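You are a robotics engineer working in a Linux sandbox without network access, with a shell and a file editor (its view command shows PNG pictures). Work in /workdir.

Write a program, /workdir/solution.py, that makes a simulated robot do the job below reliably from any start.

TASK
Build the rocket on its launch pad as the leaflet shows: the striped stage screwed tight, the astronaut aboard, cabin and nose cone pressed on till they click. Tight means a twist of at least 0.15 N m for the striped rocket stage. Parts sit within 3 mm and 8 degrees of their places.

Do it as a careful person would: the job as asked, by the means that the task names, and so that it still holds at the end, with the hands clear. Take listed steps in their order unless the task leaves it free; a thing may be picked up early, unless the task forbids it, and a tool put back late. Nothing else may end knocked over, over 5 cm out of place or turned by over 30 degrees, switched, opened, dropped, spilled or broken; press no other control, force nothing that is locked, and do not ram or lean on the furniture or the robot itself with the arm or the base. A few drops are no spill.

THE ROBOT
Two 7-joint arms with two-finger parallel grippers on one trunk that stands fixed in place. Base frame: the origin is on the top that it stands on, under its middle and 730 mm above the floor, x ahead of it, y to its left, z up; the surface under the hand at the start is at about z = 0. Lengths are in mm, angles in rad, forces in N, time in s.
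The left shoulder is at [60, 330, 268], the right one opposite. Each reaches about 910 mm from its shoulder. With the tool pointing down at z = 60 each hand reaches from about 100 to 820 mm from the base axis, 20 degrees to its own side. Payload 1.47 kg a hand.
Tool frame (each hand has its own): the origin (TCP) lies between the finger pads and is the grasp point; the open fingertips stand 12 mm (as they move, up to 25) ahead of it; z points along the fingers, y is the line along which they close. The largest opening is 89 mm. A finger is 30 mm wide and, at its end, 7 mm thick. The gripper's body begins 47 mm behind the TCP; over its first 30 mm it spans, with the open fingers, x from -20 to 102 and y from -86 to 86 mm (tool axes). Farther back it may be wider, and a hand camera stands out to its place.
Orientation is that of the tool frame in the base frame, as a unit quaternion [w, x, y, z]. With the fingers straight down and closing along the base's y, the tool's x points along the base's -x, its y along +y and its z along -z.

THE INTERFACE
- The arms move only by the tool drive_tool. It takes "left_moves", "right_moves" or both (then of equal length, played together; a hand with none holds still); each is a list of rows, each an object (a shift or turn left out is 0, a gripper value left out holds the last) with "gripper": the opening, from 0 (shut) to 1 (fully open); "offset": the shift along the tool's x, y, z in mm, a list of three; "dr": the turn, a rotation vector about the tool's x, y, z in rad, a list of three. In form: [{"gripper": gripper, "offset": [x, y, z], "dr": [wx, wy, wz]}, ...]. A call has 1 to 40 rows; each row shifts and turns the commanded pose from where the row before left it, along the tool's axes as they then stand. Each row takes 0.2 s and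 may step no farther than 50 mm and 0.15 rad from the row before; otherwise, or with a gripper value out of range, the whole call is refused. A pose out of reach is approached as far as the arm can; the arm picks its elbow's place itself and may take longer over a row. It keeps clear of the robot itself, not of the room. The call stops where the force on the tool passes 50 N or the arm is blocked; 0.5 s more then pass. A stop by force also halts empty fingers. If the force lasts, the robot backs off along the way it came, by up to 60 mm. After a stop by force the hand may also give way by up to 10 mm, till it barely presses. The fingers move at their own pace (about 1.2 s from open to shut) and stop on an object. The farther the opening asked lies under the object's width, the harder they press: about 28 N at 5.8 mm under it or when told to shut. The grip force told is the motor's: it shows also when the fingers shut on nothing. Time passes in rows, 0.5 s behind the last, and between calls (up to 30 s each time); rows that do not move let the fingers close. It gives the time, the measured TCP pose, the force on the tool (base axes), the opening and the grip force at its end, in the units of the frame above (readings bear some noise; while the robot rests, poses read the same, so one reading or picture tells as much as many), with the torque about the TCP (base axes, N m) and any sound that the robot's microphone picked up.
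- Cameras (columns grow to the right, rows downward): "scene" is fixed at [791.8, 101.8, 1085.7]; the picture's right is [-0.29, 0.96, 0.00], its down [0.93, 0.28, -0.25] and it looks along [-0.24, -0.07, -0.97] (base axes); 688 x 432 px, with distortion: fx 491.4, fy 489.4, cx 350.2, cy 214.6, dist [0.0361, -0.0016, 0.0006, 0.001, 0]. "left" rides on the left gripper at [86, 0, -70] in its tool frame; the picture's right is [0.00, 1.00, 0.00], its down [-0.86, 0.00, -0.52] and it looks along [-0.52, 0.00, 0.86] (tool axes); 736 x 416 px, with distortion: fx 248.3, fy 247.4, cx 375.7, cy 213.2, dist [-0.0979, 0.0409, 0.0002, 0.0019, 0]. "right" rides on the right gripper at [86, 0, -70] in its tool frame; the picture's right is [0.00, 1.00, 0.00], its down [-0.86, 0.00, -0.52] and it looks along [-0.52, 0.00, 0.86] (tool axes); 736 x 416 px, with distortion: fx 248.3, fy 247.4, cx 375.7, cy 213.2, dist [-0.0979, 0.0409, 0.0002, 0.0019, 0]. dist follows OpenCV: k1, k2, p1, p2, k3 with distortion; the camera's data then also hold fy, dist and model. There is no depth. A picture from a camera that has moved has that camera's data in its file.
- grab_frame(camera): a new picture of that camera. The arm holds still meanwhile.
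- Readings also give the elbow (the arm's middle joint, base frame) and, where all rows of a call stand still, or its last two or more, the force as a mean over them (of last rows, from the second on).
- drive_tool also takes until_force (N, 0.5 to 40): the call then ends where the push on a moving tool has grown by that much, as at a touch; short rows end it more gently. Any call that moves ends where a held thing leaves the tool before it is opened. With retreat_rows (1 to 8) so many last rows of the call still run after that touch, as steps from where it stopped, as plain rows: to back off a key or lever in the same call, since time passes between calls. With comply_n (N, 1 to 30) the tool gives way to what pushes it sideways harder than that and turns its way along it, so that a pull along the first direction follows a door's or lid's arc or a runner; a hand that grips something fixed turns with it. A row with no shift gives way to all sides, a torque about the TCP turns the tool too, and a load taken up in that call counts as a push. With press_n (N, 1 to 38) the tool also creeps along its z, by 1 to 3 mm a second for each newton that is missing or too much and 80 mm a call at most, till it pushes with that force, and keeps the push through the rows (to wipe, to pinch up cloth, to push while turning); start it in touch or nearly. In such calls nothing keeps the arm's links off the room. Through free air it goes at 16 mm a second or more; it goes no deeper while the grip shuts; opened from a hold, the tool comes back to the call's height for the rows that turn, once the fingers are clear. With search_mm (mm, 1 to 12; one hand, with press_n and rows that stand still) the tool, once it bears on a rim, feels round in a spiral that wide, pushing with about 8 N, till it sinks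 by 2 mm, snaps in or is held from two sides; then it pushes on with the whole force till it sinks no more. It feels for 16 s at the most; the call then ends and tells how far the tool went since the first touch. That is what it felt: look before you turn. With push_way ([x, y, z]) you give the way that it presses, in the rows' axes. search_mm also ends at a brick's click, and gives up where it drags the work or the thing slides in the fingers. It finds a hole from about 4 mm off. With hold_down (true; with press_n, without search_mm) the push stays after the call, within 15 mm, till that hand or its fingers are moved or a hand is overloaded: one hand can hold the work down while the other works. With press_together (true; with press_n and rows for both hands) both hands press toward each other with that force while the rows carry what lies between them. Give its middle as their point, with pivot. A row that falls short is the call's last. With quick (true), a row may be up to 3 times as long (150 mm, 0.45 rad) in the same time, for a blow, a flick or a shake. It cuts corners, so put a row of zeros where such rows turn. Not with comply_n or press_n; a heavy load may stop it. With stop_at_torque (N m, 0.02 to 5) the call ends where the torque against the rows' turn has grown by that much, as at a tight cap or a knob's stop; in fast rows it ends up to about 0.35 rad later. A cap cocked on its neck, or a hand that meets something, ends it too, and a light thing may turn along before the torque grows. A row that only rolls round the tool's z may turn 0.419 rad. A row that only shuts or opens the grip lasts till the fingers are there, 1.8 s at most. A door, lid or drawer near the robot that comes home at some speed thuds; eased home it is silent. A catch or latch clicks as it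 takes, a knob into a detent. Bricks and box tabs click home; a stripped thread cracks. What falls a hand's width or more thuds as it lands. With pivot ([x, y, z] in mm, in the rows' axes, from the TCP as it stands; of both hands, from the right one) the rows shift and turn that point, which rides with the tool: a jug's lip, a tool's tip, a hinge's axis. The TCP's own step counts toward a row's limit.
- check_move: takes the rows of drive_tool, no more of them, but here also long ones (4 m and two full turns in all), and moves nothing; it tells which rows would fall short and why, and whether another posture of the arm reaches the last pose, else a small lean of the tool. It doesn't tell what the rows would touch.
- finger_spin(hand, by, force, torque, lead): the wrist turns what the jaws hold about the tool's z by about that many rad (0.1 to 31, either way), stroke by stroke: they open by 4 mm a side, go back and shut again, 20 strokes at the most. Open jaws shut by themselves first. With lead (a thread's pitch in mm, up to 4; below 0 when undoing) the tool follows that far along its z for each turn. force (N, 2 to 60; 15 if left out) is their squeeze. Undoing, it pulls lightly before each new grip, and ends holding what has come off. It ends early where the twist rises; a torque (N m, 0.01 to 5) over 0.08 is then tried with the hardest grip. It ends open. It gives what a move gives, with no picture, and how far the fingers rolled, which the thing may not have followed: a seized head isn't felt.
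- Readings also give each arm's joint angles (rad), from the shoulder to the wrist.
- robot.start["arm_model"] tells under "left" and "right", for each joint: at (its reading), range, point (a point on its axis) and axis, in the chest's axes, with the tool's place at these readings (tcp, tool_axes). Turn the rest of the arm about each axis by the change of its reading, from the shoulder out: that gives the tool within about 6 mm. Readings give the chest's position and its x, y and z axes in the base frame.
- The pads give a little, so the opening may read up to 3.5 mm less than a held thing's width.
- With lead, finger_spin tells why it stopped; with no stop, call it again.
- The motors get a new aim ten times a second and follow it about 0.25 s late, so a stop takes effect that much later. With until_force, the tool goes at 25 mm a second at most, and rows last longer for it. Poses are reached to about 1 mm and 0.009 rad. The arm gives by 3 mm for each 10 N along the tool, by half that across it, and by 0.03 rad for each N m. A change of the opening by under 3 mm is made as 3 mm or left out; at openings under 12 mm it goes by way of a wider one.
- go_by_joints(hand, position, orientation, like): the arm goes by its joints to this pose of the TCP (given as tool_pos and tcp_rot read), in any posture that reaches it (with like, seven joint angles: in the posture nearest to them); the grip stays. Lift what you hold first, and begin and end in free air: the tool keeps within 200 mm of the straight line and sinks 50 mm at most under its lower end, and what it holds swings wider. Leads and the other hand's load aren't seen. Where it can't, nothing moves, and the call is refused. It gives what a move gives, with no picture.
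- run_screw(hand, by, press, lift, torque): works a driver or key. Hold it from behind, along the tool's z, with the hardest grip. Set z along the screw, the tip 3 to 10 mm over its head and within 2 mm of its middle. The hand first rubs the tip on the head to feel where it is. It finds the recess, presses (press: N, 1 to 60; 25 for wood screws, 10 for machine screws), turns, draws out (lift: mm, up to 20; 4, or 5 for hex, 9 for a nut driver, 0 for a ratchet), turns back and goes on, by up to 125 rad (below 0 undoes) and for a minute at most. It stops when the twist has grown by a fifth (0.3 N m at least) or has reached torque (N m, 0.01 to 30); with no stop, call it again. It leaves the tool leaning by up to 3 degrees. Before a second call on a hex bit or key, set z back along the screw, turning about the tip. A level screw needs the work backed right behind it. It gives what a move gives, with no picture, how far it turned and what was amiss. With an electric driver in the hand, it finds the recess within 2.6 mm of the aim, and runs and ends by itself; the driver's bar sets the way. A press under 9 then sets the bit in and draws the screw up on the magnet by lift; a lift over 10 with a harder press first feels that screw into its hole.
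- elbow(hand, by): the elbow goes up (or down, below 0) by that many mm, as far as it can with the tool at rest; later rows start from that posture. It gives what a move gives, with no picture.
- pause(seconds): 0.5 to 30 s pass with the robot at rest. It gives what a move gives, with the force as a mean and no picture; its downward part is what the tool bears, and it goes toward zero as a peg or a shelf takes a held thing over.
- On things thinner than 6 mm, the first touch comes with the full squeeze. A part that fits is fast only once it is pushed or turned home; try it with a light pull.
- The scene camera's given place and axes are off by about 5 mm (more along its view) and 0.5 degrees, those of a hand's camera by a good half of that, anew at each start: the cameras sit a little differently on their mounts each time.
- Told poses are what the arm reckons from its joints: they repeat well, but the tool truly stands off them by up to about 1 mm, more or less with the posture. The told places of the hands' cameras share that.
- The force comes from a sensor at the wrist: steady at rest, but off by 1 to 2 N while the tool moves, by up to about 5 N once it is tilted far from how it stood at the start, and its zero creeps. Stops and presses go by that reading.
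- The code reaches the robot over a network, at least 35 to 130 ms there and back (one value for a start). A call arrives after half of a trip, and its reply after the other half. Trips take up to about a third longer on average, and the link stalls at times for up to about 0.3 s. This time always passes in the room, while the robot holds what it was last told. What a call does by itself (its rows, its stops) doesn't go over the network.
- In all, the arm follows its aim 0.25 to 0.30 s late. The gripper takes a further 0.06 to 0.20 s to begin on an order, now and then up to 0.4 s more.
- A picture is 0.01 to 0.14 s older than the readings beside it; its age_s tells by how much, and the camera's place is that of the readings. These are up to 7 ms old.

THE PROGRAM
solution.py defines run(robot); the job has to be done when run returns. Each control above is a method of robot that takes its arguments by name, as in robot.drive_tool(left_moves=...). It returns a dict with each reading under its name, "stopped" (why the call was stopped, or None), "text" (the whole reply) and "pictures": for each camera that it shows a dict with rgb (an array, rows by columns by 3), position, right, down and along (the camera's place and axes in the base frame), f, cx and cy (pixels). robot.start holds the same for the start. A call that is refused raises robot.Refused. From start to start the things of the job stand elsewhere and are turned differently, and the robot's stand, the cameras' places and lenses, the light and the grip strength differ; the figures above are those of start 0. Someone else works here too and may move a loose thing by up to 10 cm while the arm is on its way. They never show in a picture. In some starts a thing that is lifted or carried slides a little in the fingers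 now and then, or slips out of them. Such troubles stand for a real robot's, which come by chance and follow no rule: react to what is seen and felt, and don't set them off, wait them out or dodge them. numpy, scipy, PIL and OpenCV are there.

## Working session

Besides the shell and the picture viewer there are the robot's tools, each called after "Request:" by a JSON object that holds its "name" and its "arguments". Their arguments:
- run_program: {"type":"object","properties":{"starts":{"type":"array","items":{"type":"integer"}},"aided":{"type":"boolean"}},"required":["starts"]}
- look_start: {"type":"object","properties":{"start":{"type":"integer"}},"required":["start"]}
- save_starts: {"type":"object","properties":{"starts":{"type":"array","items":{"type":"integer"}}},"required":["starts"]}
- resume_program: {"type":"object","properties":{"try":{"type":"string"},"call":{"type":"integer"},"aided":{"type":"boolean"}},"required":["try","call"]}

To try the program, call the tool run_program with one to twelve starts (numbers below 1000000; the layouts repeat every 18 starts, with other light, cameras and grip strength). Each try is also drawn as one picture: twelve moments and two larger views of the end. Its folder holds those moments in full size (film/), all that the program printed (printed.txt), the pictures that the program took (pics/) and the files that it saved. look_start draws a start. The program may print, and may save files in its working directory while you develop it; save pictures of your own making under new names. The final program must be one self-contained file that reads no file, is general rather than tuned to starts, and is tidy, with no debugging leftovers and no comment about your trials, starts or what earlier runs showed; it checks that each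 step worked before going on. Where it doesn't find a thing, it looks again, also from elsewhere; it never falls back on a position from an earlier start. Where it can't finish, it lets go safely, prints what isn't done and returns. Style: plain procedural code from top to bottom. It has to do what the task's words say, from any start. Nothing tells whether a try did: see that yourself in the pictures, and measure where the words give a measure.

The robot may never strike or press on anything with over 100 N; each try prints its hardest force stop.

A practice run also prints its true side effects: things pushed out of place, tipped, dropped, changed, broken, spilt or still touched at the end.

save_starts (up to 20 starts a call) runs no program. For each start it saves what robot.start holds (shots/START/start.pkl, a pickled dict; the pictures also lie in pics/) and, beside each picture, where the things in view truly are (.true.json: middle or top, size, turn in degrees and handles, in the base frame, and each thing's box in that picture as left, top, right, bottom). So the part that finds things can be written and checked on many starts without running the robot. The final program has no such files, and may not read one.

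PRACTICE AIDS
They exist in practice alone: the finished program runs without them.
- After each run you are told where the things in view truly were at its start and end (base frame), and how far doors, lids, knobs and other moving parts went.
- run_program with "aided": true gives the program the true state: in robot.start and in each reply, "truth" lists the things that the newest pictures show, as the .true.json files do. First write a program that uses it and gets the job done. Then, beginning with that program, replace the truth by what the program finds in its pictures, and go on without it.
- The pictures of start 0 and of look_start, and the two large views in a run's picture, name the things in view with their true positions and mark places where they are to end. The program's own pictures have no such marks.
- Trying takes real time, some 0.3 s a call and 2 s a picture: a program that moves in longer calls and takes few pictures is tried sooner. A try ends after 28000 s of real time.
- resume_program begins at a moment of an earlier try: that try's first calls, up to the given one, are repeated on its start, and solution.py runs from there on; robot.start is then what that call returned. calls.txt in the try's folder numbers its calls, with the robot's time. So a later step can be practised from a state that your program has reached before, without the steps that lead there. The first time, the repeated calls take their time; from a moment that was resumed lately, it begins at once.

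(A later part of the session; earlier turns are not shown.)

View /workdir/tmp/m0.png

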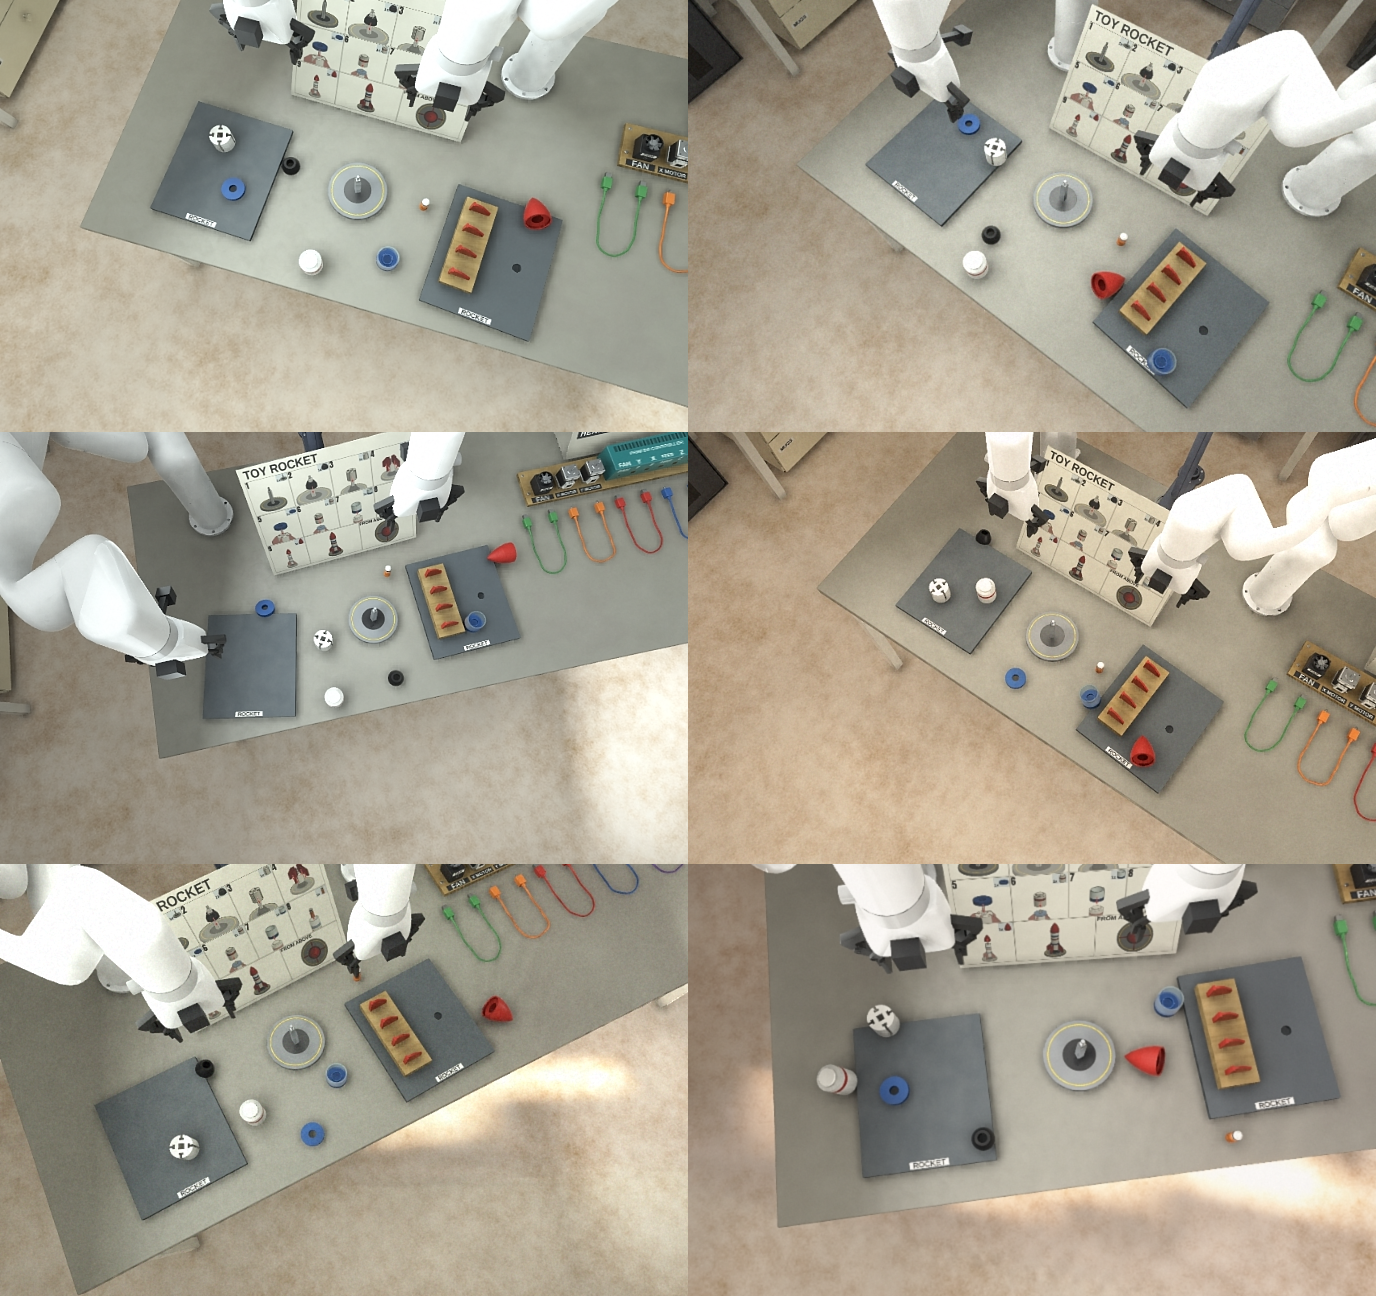

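View /workdir/tmp/m1.png

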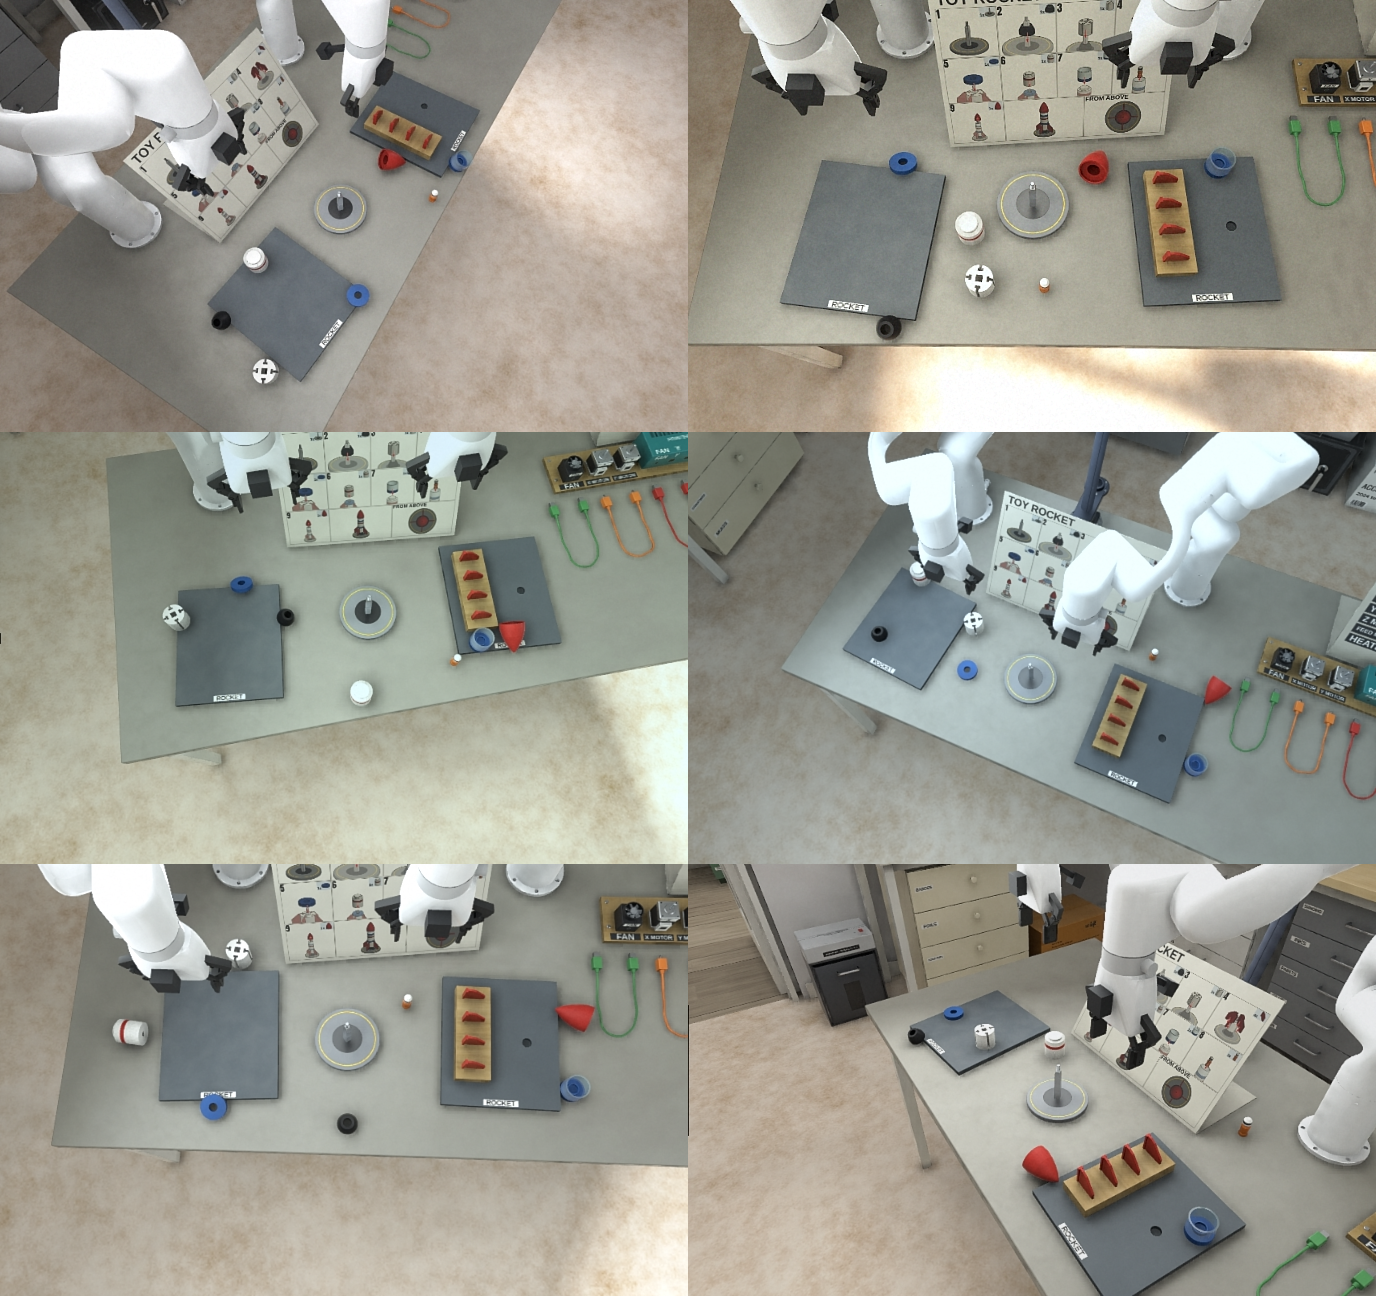

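View /workdir/tmp/m2.png

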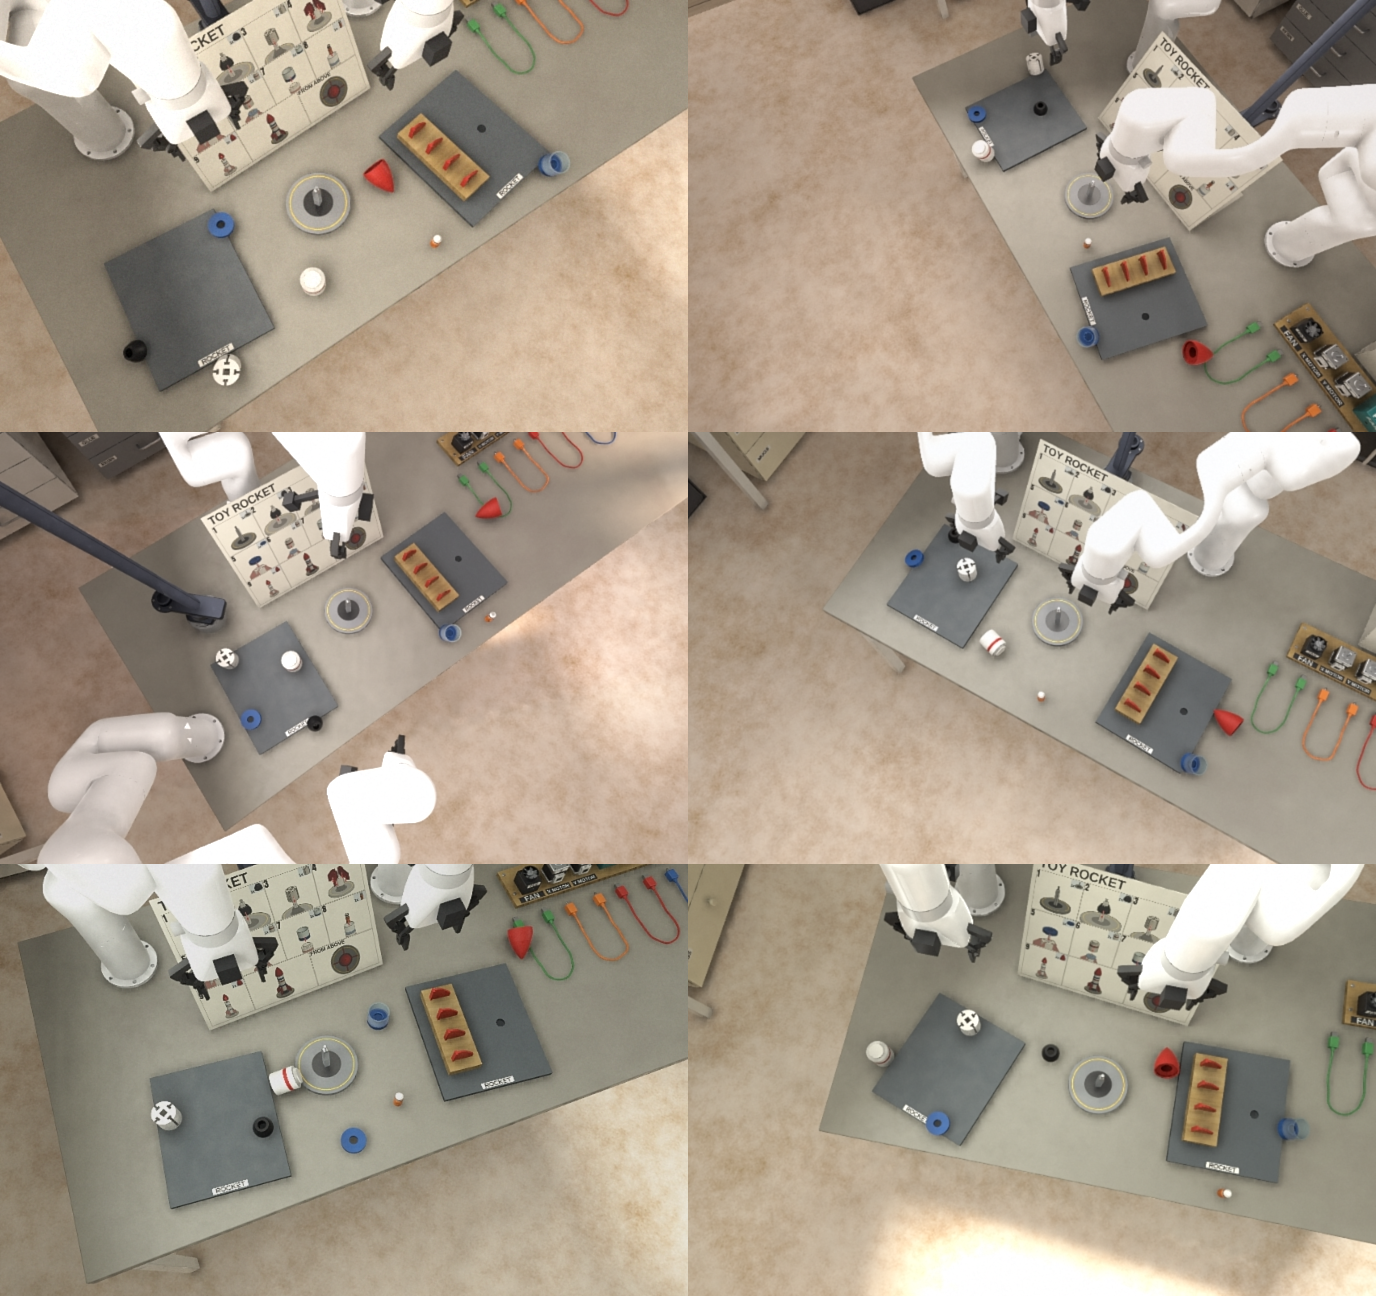

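```bash
cd /workdir; cat > solution.py <<'E'
import numpy as np, os, pickle, time
from scipy.spatial.transform import Rotation as Rot
S={}
def upd(r):
    S['r']=r; return r
def pose(h):
    r=S['r']; q=r[h+'_tcp_rot']
    return np.array(r[h+'_tool_pos'],float), Rot.from_quat([q[1],q[2],q[3],q[0]]).as_matrix()
def rows_to(p0,R0,p1,R1,step=45,turn=0.14):
    w=Rot.from_matrix(R0.T@R1).as_rotvec()
    n=int(max(1,np.ceil(np.linalg.norm(p1-p0)/step),np.ceil(np.linalg.norm(w)/turn)))
    rows=[];R=R0
    for i in range(n):
        rows.append({'offset':list(map(float,R.T@(p1-p0)/n)),'dr':list(map(float,w/n))})
        R=R@Rot.from_rotvec(w/n).as_matrix()
    return rows
def move(robot,h,p,R):
    rows=rows_to(*pose(h),np.array(p,float),R)
    for i in range(0,len(rows),40):
        r=upd(robot.drive_tool(**{h+'_moves':rows[i:i+40]}))
    q,Q=pose(h)
    print(h,'move',np.round(p),'err',np.round(q-p,1),np.round(Rot.from_matrix(R.T@Q).as_rotvec(),3),r['stopped'],r[h+'_joint angles'],list(r.get('pictures',{}) ))
    return r
DOWN=np.diag([-1.,1,-1])
def ori(yaw,pitch=0):
    return Rot.from_euler('z',yaw,degrees=True).as_matrix()@DOWN@Rot.from_euler('y',pitch,degrees=True).as_matrix()
def look(robot,h,t,yaw,pitch,d):
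    R=ori(yaw,pitch)
    p=np.array(t,float)-R@(np.array([86,0,-70])+d*np.array([-.517,0,.856]))
    move(robot,h,p,R)
    r=robot.grab_frame(camera=h)
    return r
def run(robot):
    print(os.getcwd(),os.listdir('.'),os.path.exists('/workdir/tmp'), os.cpu_count())
    upd(robot.start)
    print(robot.start.keys(), robot.start['truth'])
    move(robot,'right',[400,-350,300],DOWN)
    move(robot,'left',[450,100,320],ori(-90))
    r=look(robot,'left',[190,0,130],-179,15,330)
    print(r.keys(), r['text'])
    look(robot,'left',[170,-100,170],-179,15,220)
    look(robot,'left',[170,100,170],-179,15,220)
    look(robot,'left',[220,100,70],-179,0,220)
    look(robot,'left',[220,-100,70],-179,0,220)
    move(robot,'left',[450,100,320],ori(-90))
    move(robot,'left',[450,100,320],ori(0))
    look(robot,'left',[457,16,80],0,0,170)
    look(robot,'left',[457,16,70],-90,-25,170)
    look(robot,'left',[457,16,100],0,25,130)
    look(robot,'left',[587,275,60],0,0,135)
    look(robot,'left',[592,122,30],0,0,135)
    look(robot,'left',[451,170,30],0,0,150)
    look(robot,'left',[398,404,40],0,0,170)
    move(robot,'left',[450,350,320],ori(0))
    look(robot,'right',[431,-313,56],0,20,110)
    move(robot,'right',[450,-250,150],DOWN)
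    look(robot,'right',[534,-254,20],0,0,130)
    look(robot,'right',[441,-149,20],0,0,130)
    move(robot,'right',[600,-150,150],DOWN)
    look(robot,'right',[647,-34,50],0,0,130)
E
```

```text
(no output)
```

Request:
{"name": "run_program", "arguments": {"starts": [0], "aided": true}}

```text
start 0: the program ran to its end; ended at 44 s after 39 calls; force stops 0; side effects: none; picture: runs/003_start0/film.png
truly, at the start (base frame, mm): launch pad middle [457.0, 16.0, 52.0], turned 115.0 degrees; rocket nozzle middle [441.0, -149.0, 12.0], turned -55.0 degrees; slotted tail section middle [431.0, -313.0, 34.0], turned -164.0 degrees; locking ring middle [534.0, -254.0, 17.0], turned 102.0 degrees; rocket fin middle [587.0, 275.0, 43.0], turned 85.0 degrees; rocket fin middle [537.0, 279.0, 43.0], turned 85.0 degrees; rocket fin middle [488.0, 283.0, 43.0], turned 85.0 degrees; rocket fin middle [438.0, 287.0, 43.0], turned 85.0 degrees; astronaut figure middle [451.0, 170.0, 23.0], turned -25.0 degrees; striped rocket stage middle [647.0, -34.0, 29.0], turned 164.0 degrees; rocket cabin middle [592.0, 122.0, 20.0], turned 91.0 degrees; nose cone middle [398.0, 404.0, 31.0], turned -147.0 degrees; toy rocket leaflet middle [174.0, 6.0, 133.0], turned 89.0 degrees; hull board middle [491.0, -296.0, 6.0], turned 88.0 degrees; fin board middle [527.0, 341.0, 17.0], turned 85.0 degrees
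truly, at the end (base frame, mm): launch pad middle [457.0, 16.0, 52.0], turned 115.0 degrees; rocket nozzle middle [441.0, -149.0, 12.0], turned -55.0 degrees; slotted tail section middle [431.0, -313.0, 34.0], turned -164.0 degrees; locking ring middle [534.0, -254.0, 17.0], turned 102.0 degrees; rocket fin middle [587.0, 275.0, 43.0], turned 85.0 degrees; rocket fin middle [537.0, 279.0, 43.0], turned 85.0 degrees; rocket fin middle [488.0, 283.0, 43.0], turned 85.0 degrees; rocket fin middle [438.0, 287.0, 43.0], turned 85.0 degrees; astronaut figure middle [451.0, 170.0, 23.0], turned -25.0 degrees; striped rocket stage middle [647.0, -34.0, 29.0], turned 164.0 degrees; rocket cabin middle [592.0, 122.0, 20.0], turned 91.0 degrees; nose cone middle [398.0, 404.0, 31.0], turned -147.0 degrees; fin board middle [527.0, 341.0, 17.0], turned 85.0 degrees; hull board middle [491.0, -296.0, 6.0], turned 88.0 degrees; green test lead middle [381.0, 590.0, 3.0]; green lead plug middle [281.0, 552.0, 7.0], turned 90.0 degrees
 [260.6  -4.5  29.1] [ 0.209 -0.19  -1.59 ] None [3.068, -1.745, -0.483, 1.782, -1.56, 2.676, -3.061] []
left move [248. 100. 188.] err [176.9  -4.8 130.1] [-0.     0.013 -1.593] None [3.065, -1.754, -0.485, 1.796, -1.555, 2.676, -3.061] []
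left move [ 248. -100.  188.] err [177.  195.1 130.2] [-0.     0.013 -1.593] None [3.067, -1.754, -0.485, 1.794, -1.555, 2.676, -3.061] []
left move [450 100 320] err [-25.3  -4.4  -1.6] [-0.008  0.008 -0.04 ] None [3.067, -1.754, -0.485, 1.794, -1.555, 2.676, -3.061] []
left move [450 100 320] err [ 0.   0.4 -0.4] [-0.002  0.002 -0.002] None [2.74, -1.504, -0.808, 1.742, -1.319, 2.306, -1.674] []
left move [455.  16. 156.] err [-0.5  0.7 -0.1] [-0.004  0.004  0.   ] None [2.742, -1.642, -1.18, 1.899, -1.508, 1.967, -1.644] []
left move [457.  50. 138.] err [-0.6 -5.4  3.8] [-0.056  0.052 -0.251] None [2.347, -1.827, -1.255, 2.225, -1.571, 1.595, -3.061] []
left move [491.  16. 129.] err [ 0.1 -0.3 -0.5] [-0.007  0.003 -0.006] None [2.887, -1.48, -1.419, 1.356, -1.098, 1.92, -1.918] []
left move [603. 275. 106.] err [ 0.7 -1.6 -0.9] [ 0.006 -0.008  0.002] None [2.197, -1.527, -1.396, 1.791, -1.491, 1.721, -2.286] []
left move [608. 122.  76.] err [-0.1  2.  -0.1] [-0.002  0.     0.002] None [2.562, -1.518, -1.48, 1.623, -1.513, 1.66, -2.094] []
left move [459. 170.  88.] err [-0.3  0.3  0.2] [ 0.    -0.004  0.002] None [2.159, -1.562, -1.391, 2.253, -1.454, 1.703, -1.864] []
left move [396. 404. 116.] err [-0.1 -2.  -0.1] [ 0.004  0.006 -0.004] None [1.395, -1.691, -1.243, 2.508, -1.367, 1.864, -2.365] []
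left move [450 350 320] err [-0.1 -1.3  0.2] [-0.006  0.002 -0.004] None [1.806, -1.286, -0.911, 1.97, -1.0, 2.023, -2.272] []
right move [ 467. -313.   69.] err [ 1.1  0.3 -0.5] [ 0.001  0.001 -0.004] None [2.225, -0.545, -2.115, 2.098, -0.457, 1.166, -2.751] []
right move [ 450 -250  150] err [-0.3 -0.1  0.2] [ 0.004 -0.006  0.   ] None [1.412, -0.349, -1.173, 2.412, -0.419, 0.909, -2.615] []
right move [ 553. -254.   61.] err [-0.3 -0.1 -0.2] [-0.002  0.006  0.004] None [2.405, -0.562, -2.203, 2.084, -0.63, 0.813, -2.552] []
right move [ 460. -149.   61.] err [-0.3 -0.2 -0.3] [0.    0.    0.004] None [2.473, -0.403, -2.056, 2.328, -0.569, 0.7, -2.3] []
right move [ 600 -150  150] err [-0.1  0.5  0.7] [-0.004  0.002 -0.006] None [2.677, -0.625, -2.164, 1.709, -0.565, 1.119, -2.466] []
right move [666. -34.  91.] err [ 1.5 -0.8  0.8] [ 0.002 -0.004  0.002] None [3.061, -1.141, -2.082, 1.105, -0.949, 1.358, -2.297] []
```

```bash
cd /workdir; ls runs/003_start0 runs/003_start0/pics | head -80; cut -c1-900 runs/003_start0/printed.txt | head -40; head -20 runs/003_start0/calls.txt | cut -c1-200
```

```text
runs/003_start0:
calls.txt
film
film.png
pics
printed.txt
solution.py

runs/003_start0/pics:
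000_left.json
000_left.png
000_right.json
000_right.png
000_scene.json
000_scene.png
005_left.json
005_left.png
007_left.json
007_left.png
009_left.json
009_left.png
011_left.json
011_left.png
014_left.json
014_left.png
019_left.json
019_left.png
021_left.json
021_left.png
024_left.json
024_left.png
026_left.json
026_left.png
029_left.json
029_left.png
031_left.json
031_left.png
033_left.json
033_left.png
037_right.json
037_right.png
041_right.json
041_right.png
043_right.json
043_right.png
046_right.json
046_right.png
/workdir/runs/003_start0 ['.link', 'solution.py', 'printed.txt', 'pics'] True 2
dict_keys(['stopped', 'text', 'time_s', 'left_tool_pos', 'left_tcp_rot', 'left_wrist_force', 'left_wrist_torque', 'left_finger_gap', 'left_gripper_force', 'left_joint angles', 'left_elbow', 'right_tool_pos', 'right_tcp_rot', 'right_wrist_force', 'right_wrist_torque', 'right_finger_gap', 'right_gripper_force', 'right_joint angles', 'right_elbow', 'chest position', 'chest axes', 'truth', 'pictures', 'arm_model']) [{'name': 'launch pad', 'centre': [457.0, 16.0, 52.0], 'size': [136.0, 136.0, 104.0], 'yaw': 115.0, 'tilt': 0, 'foot_top_z': [0.0, 104.0]}, {'name': 'rocket nozzle', 'centre': [441.0, -149.0, 12.0], 'size': [42.0, 40.0, 24.0], 'yaw': -55.0, 'tilt': 0, 'foot_top_z': [0.0, 24.0]}, {'name': 'slotted tail section', 'centre': [431.0, -313.0, 34.0], 'size': [48.0, 48.0, 44.0], 'yaw': -164.0, 'tilt': 0, 'foot_top_z': [12.0, 56.0]}, {'name': 'locking ring', 'centre': [534.0, -254.0, 17.0]
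right move [ 400 -350  300] err [-0.1 -0.8  0.5] [-0.002  0.     0.   ] None [0.915, -0.688, -0.724, 2.258, -0.436, 1.449, -2.77] []
left move [450 100 320] err [-6.9  3.7  0.6] [-0.004 -0.001 -0.12 ] None [2.929, -1.676, -0.597, 1.756, -1.489, 2.545, -3.063] []
left move [217.   0. 357.] err [221.4  99.7 -36.7] [ 0.217 -0.193 -1.634] None [3.06, -1.745, -0.478, 1.758, -1.59, 2.677, -3.063] []
dict_keys(['stopped', 'text', 'taken', 'truth', 'pictures']) taken
left move [ 166. -100.  291.] err [261.8 195.4  29. ] [ 0.208 -0.189 -1.6  ] None [3.067, -1.747, -0.483, 1.784, -1.566, 2.674, -3.056] []
left move [166. 100. 291.] err [260.6  -4.5  29.1] [ 0.209 -0.19  -1.59 ] None [3.068, -1.745, -0.483, 1.782, -1.56, 2.676, -3.061] []
left move [248. 100. 188.] err [176.9  -4.8 130.1] [-0.     0.013 -1.593] None [3.065, -1.754, -0.485, 1.796, -1.555, 2.676, -3.061] []
left move [ 248. -100.  188.] err [177.  195.1 130.2] [-0.     0.013 -1.593] None [3.067, -1.754, -0.485, 1.794, -1.555, 2.676, -3.061] []
left move [450 100 320] err [-25.3  -4.4  -1.6] [-0.008  0.008 -0.04 ] None [3.067, -1.754, -0.485, 1.794, -1.555, 2.676, -3.061] []
left move [450 100 320] err [ 0.   0.4 -0.4] [-0.002  0.002 -0.002] None [2.74, -1.504, -0.808, 1.742, -1.319, 2.306, -1.674] []
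left move [455.  16. 156.] err [-0.5  0.7 -0.1] [-0.004  0.004  0.   ] None [2.742, -1.642, -1.18, 1.899, -1.508, 1.967, -1.644] []
left move [457.  50. 138.] err [-0.6 -5.4  3.8] [-0.056  0.052 -0.251] None [2.347, -1.827, -1.255, 2.225, -1.571, 1.595, -3.061] []
left move [491.  16. 129.] err [ 0.1 -0.3 -0.5] [-0.007  0.003 -0.006] None [2.887, -1.48, -1.419, 1.356, -1.098, 1.92, -1.918] []
left move [603. 275. 106.] err [ 0.7 -1.6 -0.9] [ 0.006 -0.008  0.002] None [2.197, -1.527, -1.396, 1.791, -1.491, 1.721, -2.286] []
left move [608. 122.  76.] err [-0.1  2.  -0.1] [-0.002  0.     0.002] None [2.562, -1.518, -1.48, 1.623, -1.513, 1.66, -2.094] []
left move [459. 170.  88.] err [-0.3  0.3  0.2] [ 0.    -0.004  0.002] None [2.159, -1.562, -1.391, 2.253, -1.454, 1.703, -1.864] []
left move [396. 404. 116.] err [-0.1 -2.  -0.1] [ 0.004  0.006 -0.004] None [1.395, -1.691, -1.243, 2.508, -1.367, 1.864, -2.365] []
left move [450 350 320] err [-0.1 -1.3  0.2] [-0.006  0.002 -0.004] None [1.806, -1.286, -0.911, 1.97, -1.0, 2.023, -2.272] []
right move [ 467. -313.   69.] err [ 1.1  0.3 -0.5] [ 0.001  0.001 -0.004] None [2.225, -0.545, -2.115, 2.098, -0.457, 1.166, -2.751] []
right move [ 450 -250  150] err [-0.3 -0.1  0.2] [ 0.004 -0.006  0.   ] None [1.412, -0.349, -1.173, 2.412, -0.419, 0.909, -2.615] []
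right move [ 553. -254.   61.] err [-0.3 -0.1 -0.2] [-0.002  0.006  0.004] None [2.405, -0.562, -2.203, 2.084, -0.63, 0.813, -2.552] []
right move [ 460. -149.   61.] err [-0.3 -0.2 -0.3] [0.    0.    0.004] None [2.473, -0.403, -2.056, 2.328, -0.569, 0.7, -2.3] []
right move [ 600 -150  150] err [-0.1  0.5  0.7] [-0.004  0.002 -0.006] None [2.677, -0.625, -2.164, 1.709, -0.565, 1.119, -2.466] []
right move [666. -34.  91.] err [ 1.5 -0.8  0.8] [ 0.002 -0.004  0.002] None [3.061, -1.141, -2.082, 1.105, -0.949, 1.358, -2.297] []
1 1.8 s drive_tool
2 5.7 s drive_tool
3 7.3 s drive_tool
4 7.4 s grab_frame
5 8.3 s drive_tool
6 8.3 s grab_frame
7 9.2 s drive_tool
8 9.3 s grab_frame
9 10.1 s drive_tool
10 10.2 s grab_frame
11 11.1 s drive_tool
12 11.2 s grab_frame
13 12.0 s drive_tool
14 14.9 s drive_tool
15 16.5 s drive_tool
16 16.6 s grab_frame
17 19.4 s drive_tool
18 19.5 s grab_frame
19 22.4 s drive_tool
20 22.5 s grab_frame
```

```bash
cd /workdir; cat > tmp/mont.py <<'E'
import sys,cv2,numpy as np
# usage: mont.py out cols scale crop(x0,y0,x1,y1 or -) files...
out=sys.argv[1];cols=int(sys.argv[2]);sc=float(sys.argv[3]);crop=sys.argv[4]
ims=[]
for f in sys.argv[5:]:
    im=cv2.imread(f)
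    if crop!='-':
        x0,y0,x1,y1=map(int,crop.split(','));im=im[y0:y1,x0:x1]
    im=cv2.resize(im,None,fx=sc,fy=sc,interpolation=cv2.INTER_CUBIC if sc>1 else cv2.INTER_AREA)
    cv2.putText(im,f.split('/')[-1][:-4],(3,12),0,0.4,(0,255,255),1)
    ims.append(im)
h=max(i.shape[0] for i in ims);w=max(i.shape[1] for i in ims)
ims=[cv2.copyMakeBorder(i,0,h-i.shape[0],0,w-i.shape[1],0) for i in ims]
while len(ims)%cols: ims.append(np.zeros_like(ims[0]))
cv2.imwrite(out,np.vstack([np.hstack(ims[i:i+cols]) for i in range(0,len(ims),cols)]))
E
P=runs/003_start0/pics; python3 tmp/mont.py tmp/a.png 4 1.6 256,93,496,333 $P/019_left.png $P/021_left.png $P/024_left.png $P/026_left.png $P/029_left.png $P/031_left.png $P/033_left.png $P/037_right.png $P/041_right.png $P/043_right.png $P/046_right.png
```

```text
(no output)
```

View /workdir/tmp/a.png

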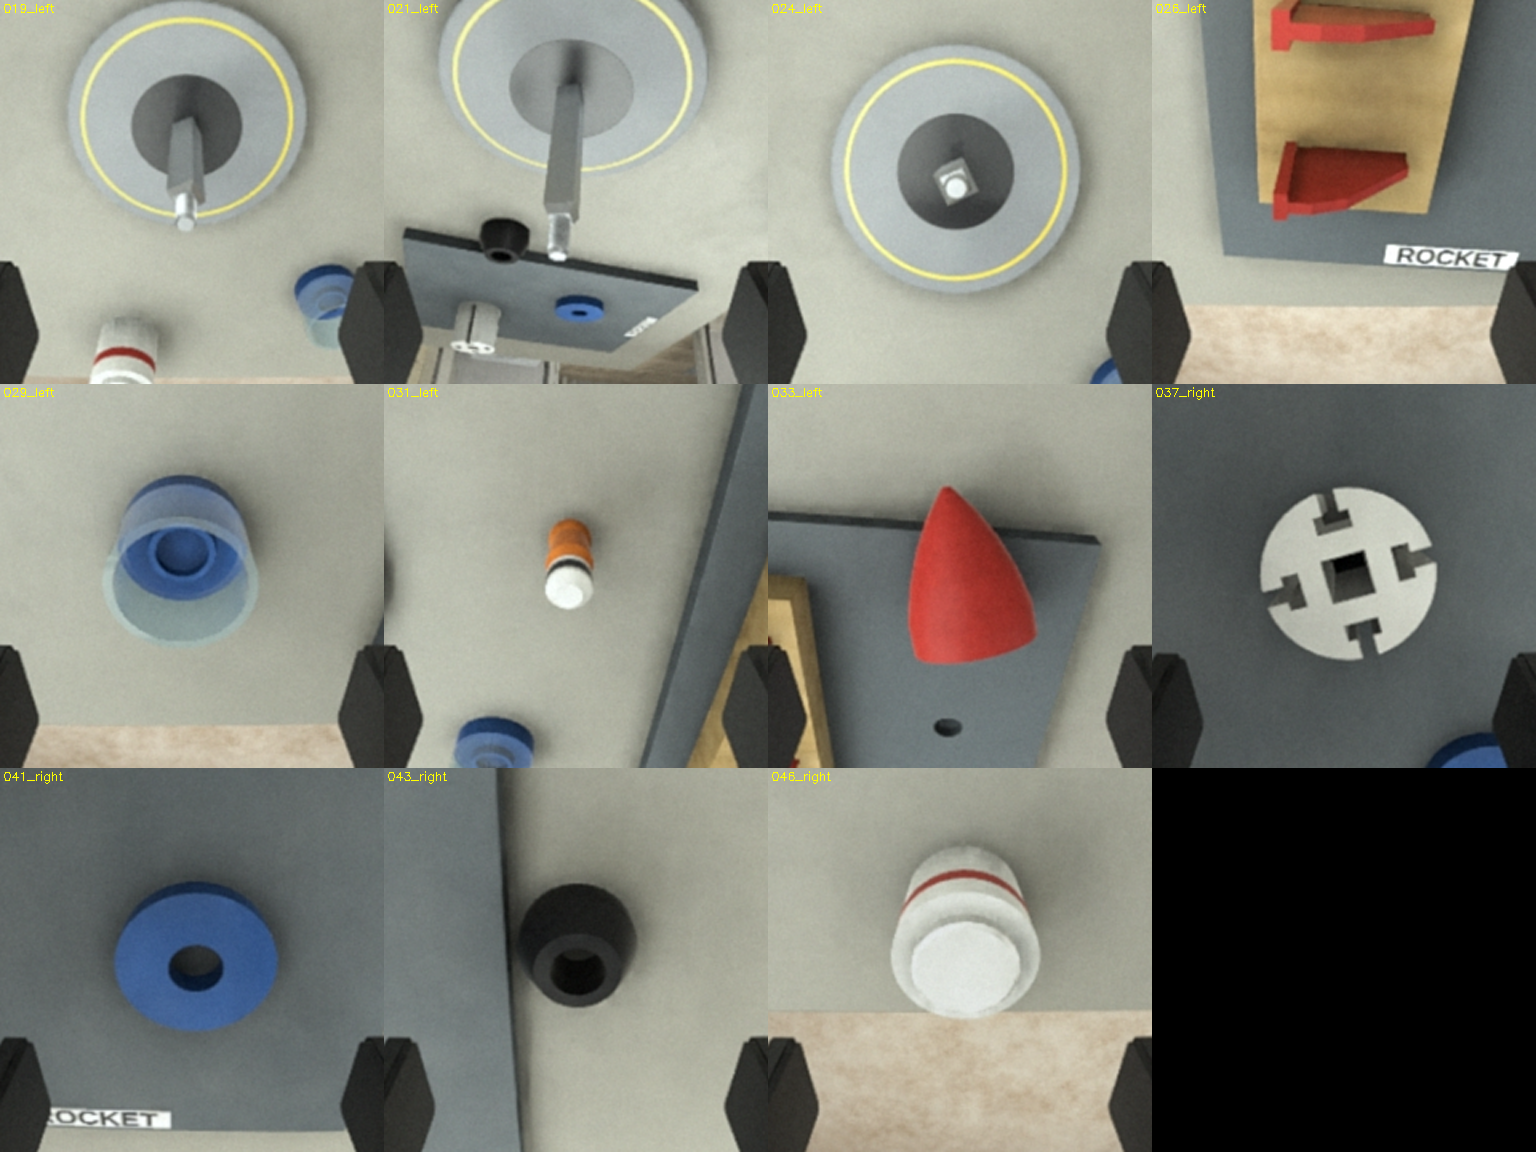

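```bash
cd /workdir; cat > tmp/kin.py <<'E'
import pickle,numpy as np
from scipy.spatial.transform import Rotation as Rot
np.set_printoptions(precision=3,suppress=True,linewidth=150)
for s in (0,14):
  st=pickle.load(open(f'shots/{s}/start.pkl','rb'))
  for h in ('left','right'):
    m=st['arm_model'][h]
    P=np.array(m['point']);A=np.array(m['axis']);A/=np.linalg.norm(A,axis=1)[:,None]
    R=np.eye(3);t=np.zeros(3)
    print(s,h)
    for i in range(7):
        print('  ',R@P[i]+t,R@A[i])
        Ri=Rot.from_rotvec(A[i]*(0-m['at'][i])).as_matrix()
        t=R@(P[i]-Ri@P[i])+t;R=R@Ri
    print('  tcp',R@m['tcp']+t,(R@np.array(m['tool_axes']).T).T.ravel())
E
python3 tmp/kin.py
```

```text
0 left
   [ 60. 330.   0.] [ 0.  0. -1.]
   [ 60. 330.   0.] [0. 1. 0.]
   [ 60.091 330.018 293.052] [-0. -0. -1.]
   [112.592 330.018 293.023] [ 0.  1. -0.]
   [ 35.179 330.076 635.505] [-0. -0. -1.]
   [ 35.179 330.076 635.505] [-0.  1. -0.]
   [-40.752 330.064 732.502] [ 0. -0. -1.]
  tcp [-40.708 330.137 882.302] [-1. -0. -0.  0. -1.  0. -0.  0.  1.]
0 right
   [  60. -330.    0.] [0. 0. 1.]
   [  60. -330.    0.] [0. 1. 0.]
   [  60.069 -330.026  293.021] [-0. -0.  1.]
   [ 112.468 -329.998  293.004] [-0.  1.  0.]
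   [  34.915 -330.075  635.522] [ 0. -0.  1.]
   [  34.915 -330.075  635.522] [-0.  1.  0.]
   [ -41.05  -330.038  732.539] [-0. -0.  1.]
  tcp [ -41.02  -330.056  882.339] [-1. -0. -0.  0. -1. -0. -0. -0.  1.]
14 left
   [ 60. 330.   0.] [ 0.  0. -1.]
   [ 60. 330.   0.] [0. 1. 0.]
   [ 60.016 329.986 293.002] [-0.  0. -1.]
   [112.549 330.023 293.048] [0. 1. 0.]
   [ 35.076 330.006 635.553] [-0. -0. -1.]
   [ 35.076 330.006 635.553] [ 0.  1. -0.]
   [-40.944 329.976 732.575] [-0. -0. -1.]
  tcp [-40.957 329.943 882.375] [-1.  0.  0. -0. -1.  0.  0.  0.  1.]
14 right
   [  60. -330.    0.] [0. 0. 1.]
   [  60. -330.    0.] [-0.  1.  0.]
   [  60.031 -330.037  293.077] [ 0. -0.  1.]
   [ 112.477 -329.977  293.028] [0. 1. 0.]
   [  34.992 -329.964  635.563] [0. 0. 1.]
   [  34.992 -329.964  635.563] [ 0.  1. -0.]
   [ -40.948 -330.018  732.633] [-0.  0.  1.]
  tcp [ -40.959 -330.014  882.434] [-1.  0. -0. -0. -1.  0. -0.  0.  1.]
```

```bash
cd /workdir; mkdir -p src; for s in $(seq 0 17); do python3 -c "
import json
t=json.load(open('shots/$s/pics/000_scene.true.json'))['things']
print($s,[(x['centre'],x['yaw'],x['size']) for x in t if 'leaflet' in x['name']],[(x['centre'][:2]) for x in t if 'pad' in x['name']])"; done | sed 's/\.0//g'
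cat > src/xlib.py <<'E'
import numpy as np, os, pickle, time
from scipy.spatial.transform import Rotation as Rot
np.set_printoptions(precision=2,suppress=True,linewidth=160)
S={'shots':[]}
def upd(r):
    S['r']=r; return r
def rv(w): return Rot.from_rotvec(w).as_matrix()
def pose(h):
    r=S['r']; q=r[h+'_tcp_rot']
    return np.array(r[h+'_tool_pos'],float), Rot.from_quat([q[1],q[2],q[3],q[0]]).as_matrix()
ZERO=np.array([[0,0,0],[0,0,0],[0,0,293],[52.5,0,293],[-25,0,635.5],[-25,0,635.5],[-101,0,732.5]])
LIM=np.array([[-3.054,3.054],[-2.02,2.05],[-3.054,3.054],[-.05,3.15],[-3.054,3.054],[-1.65,3.1],[-3.054,3.054]])
def fk(h,q):
    sg=-1 if h=='left' else 1
    R=np.eye(3);t=np.array([60,-330*sg,268.]);P=[];A=[]
    for i in range(7):
        a=np.array([0,0,sg]) if i%2==0 else np.array([0,1,0])
        P.append(R@ZERO[i]+t);A.append(R@a)
        Ri=rv(a*q[i]);t=R@(ZERO[i]-Ri@ZERO[i])+t;R=R@Ri
    return R@[-101,0,882.4]+t,R@np.diag([-1.,-1,1]),np.array(P),np.array(A)
def ik1(h,p,R,q):
    q=np.array(q,float);free=[0,1,3,4,5,6]
    for it in range(60):
        t,Q,P,A=fk(h,q)
        e=np.r_[(p-t)/300,Rot.from_matrix(R@Q.T).as_rotvec()]
        if np.abs(e).max()<1e-4: break
        J=np.c_[np.cross(A,t-P)/300,A].T[:,free]
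        d=J.T@np.linalg.solve(J@J.T+1e-3*np.eye(6),e)
        q[free]+=d*min(1,.5/np.abs(d).max())
    else: return None
    q[[0,2,4,6]]=(q[[0,2,4,6]]+np.pi)%(2*np.pi)-np.pi
    if (q<LIM[:,0]+.03).any() or (q>LIM[:,1]-.03).any(): return None
    return q
def ik(h,p,R):
    sg=-1 if h=='left' else 1
    w=p-R[:,2]*200;az=np.arctan2(w[1]+330*sg,w[0]-60)
    best=None
    for q3 in (0,.5,-.5):
      for q5 in (0,1.5,-1.5):
        for q7 in (0,2,-2):
            q=ik1(h,p,R,[sg*az-q3,0,q3,2,q5,1.2,q7])
            if q is not None:
                c=abs(q3)+.3*abs(q[4])+.1*abs(q[6])-fk(h,q)[2][3,2]/200
                if best is None or c<best[0]: best=(c,q)
      if best: break
    return best and best[1]
def rows_to(p0,R0,p1,R1,step=45,turn=0.14):
    w=Rot.from_matrix(R0.T@R1).as_rotvec()
    n=int(max(1,np.ceil(np.linalg.norm(p1-p0)/step),np.ceil(np.linalg.norm(w)/turn)))
    rows=[];R=R0
    for i in range(n):
        rows.append({'offset':list(map(float,R.T@(p1-p0)/n)),'dr':list(map(float,w/n))})
        R=R@rv(w/n)
    return rows
def rep(h,n,p,R):
    q,Q=pose(h);r=S['r']
    print(h,n,np.round(p),'err',np.round(q-p,1),np.round(Rot.from_matrix(R.T@Q).as_rotvec()*1000),r['stopped'],np.array(r[h+'_joint angles']),'t',r['time_s'])
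def move(h,p,R,step=45,**k):
    p=np.array(p,float)
    rows=rows_to(*pose(h),p,R,step)
    for i in range(0,len(rows),40):
        r=upd(S['robot'].drive_tool(**{h+'_moves':rows[i:i+40]},**k))
        if r['stopped']: break
    rep(h,'move',p,R)
    return r
def grip(h,mm):
    r=upd(S['robot'].drive_tool(**{h+'_moves':[{'gripper':mm/89}]}))
    print(h,'grip',mm,r[h+'_finger_gap'],r[h+'_gripper_force'])
def jump(h,p,R):
    p=np.array(p,float);q=ik(h,p,R)
    if q is None: print('no ik',p);return
    x,y,z,w=Rot.from_matrix(R).as_quat()
    try: upd(S['robot'].go_by_joints(hand=h,position=list(map(float,p)),orientation=[w,x,y,z],like=list(map(float,q))))
    except S['robot'].Refused as e: print('refused',e)
    print('   want',q)
    rep(h,'jump',p,R)
DOWN=np.diag([-1.,1,-1])
def ori(yaw,pitch=0):
    return Rot.from_euler('z',yaw,degrees=True).as_matrix()@DOWN@Rot.from_euler('y',pitch,degrees=True).as_matrix()
def vpose(t,yaw,pitch,d):
    R=ori(yaw,pitch)
    return np.array(t,float)-R@(np.array([86,0,-70])+d*np.array([-.517,0,.856])),R
def shot(h,tag=''):
    r=S['robot'].grab_frame(camera=h)
    pic=r['pictures'][h]
    S['shots'].append(dict(pic,tag=tag,hand=h,pose={a:pose(a) for a in('left','right')},gap={a:S['r'][a+'_finger_gap'] for a in('left','right')},truth=r.get('truth')))
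    return pic
def look(h,t,yaw,pitch,d,tag=''):
    move(h,*vpose(t,yaw,pitch,d));return shot(h,tag)
def run(robot):
    S['robot']=robot;upd(robot.start)
    try: main(robot)
    finally: pickle.dump(S['shots'],open('shots.pkl','wb'))
E
cat > src/x1.py <<'E'
def main(robot):
    print(fk('left',robot.start['left_joint angles'])[0],fk('right',robot.start['right_joint angles'])[0])
    jump('right',[400,-400,300],ori(180))
    jump('left',[420,100,330],ori(150))
    print(S['r']['text'])
    look('left',[190,0,130],180,-15,330)
    for t in ([170,-100,170],[170,100,170],[220,100,70],[220,-100,70]): look('left',t,180,-15,190)
    move('left',[420,100,330],ori(150))
    for yaw in (90,135,180,225,270):
        look('left',[457,16,70],yaw,0,190,'pad')
    move('left',[450,200,250],ori(180))
    for yaw in (90,135,180,225,270):
        look('left',[587,275,50],yaw,0,150,'fin')
    for g in (70,50,30,10,0):
        move('left',[600,0,150],ori(180)); grip('left',g); shot('left','fing')
E
cat src/xlib.py src/x1.py > solution.py
```

```text
0 [([174, 6, 133], 89, [420, 193, 265])] [[457, 16]]
1 [([169, -41, 133], 94, [420, 193, 265])] [[413, -106]]
2 [([172, 18, 133], 94, [420, 193, 265])] [[467, 58]]
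3 [([218, -83, 133], 91, [420, 193, 265])] [[476, -67]]
4 [([183, -36, 133], 93, [420, 193, 265])] [[421, -41]]
5 [([182, -25, 133], 87, [420, 193, 265])] [[470, -37]]
6 [([187, -49, 133], 87, [420, 193, 265])] [[480, -35]]
7 [([218, -20, 133], 94, [420, 193, 265])] [[450, -60]]
8 [([184, 39, 133], 84, [420, 193, 265])] [[466, -17]]
9 [([206, 43, 133], 89, [420, 193, 265])] [[480, 45]]
10 [([184, -17, 133], 96, [420, 193, 265])] [[470, -77]]
11 [([192, -35, 133], 93, [420, 193, 265])] [[462, -52]]
12 [([198, -2, 133], 93, [420, 193, 265])] [[450, -32]]
13 [([182, -45, 133], 93, [420, 193, 265])] [[446, -51]]
14 [([228, 256, 133], 41, [420, 193, 265])] [[385, 80]]
15 [([190, 42, 133], 89, [420, 193, 265])] [[436, 56]]
16 [([180, -2, 133], 93, [420, 193, 265])] [[455, 6]]
17 [([184, 26, 133], 83, [420, 193, 265])] [[484, 42]]
```

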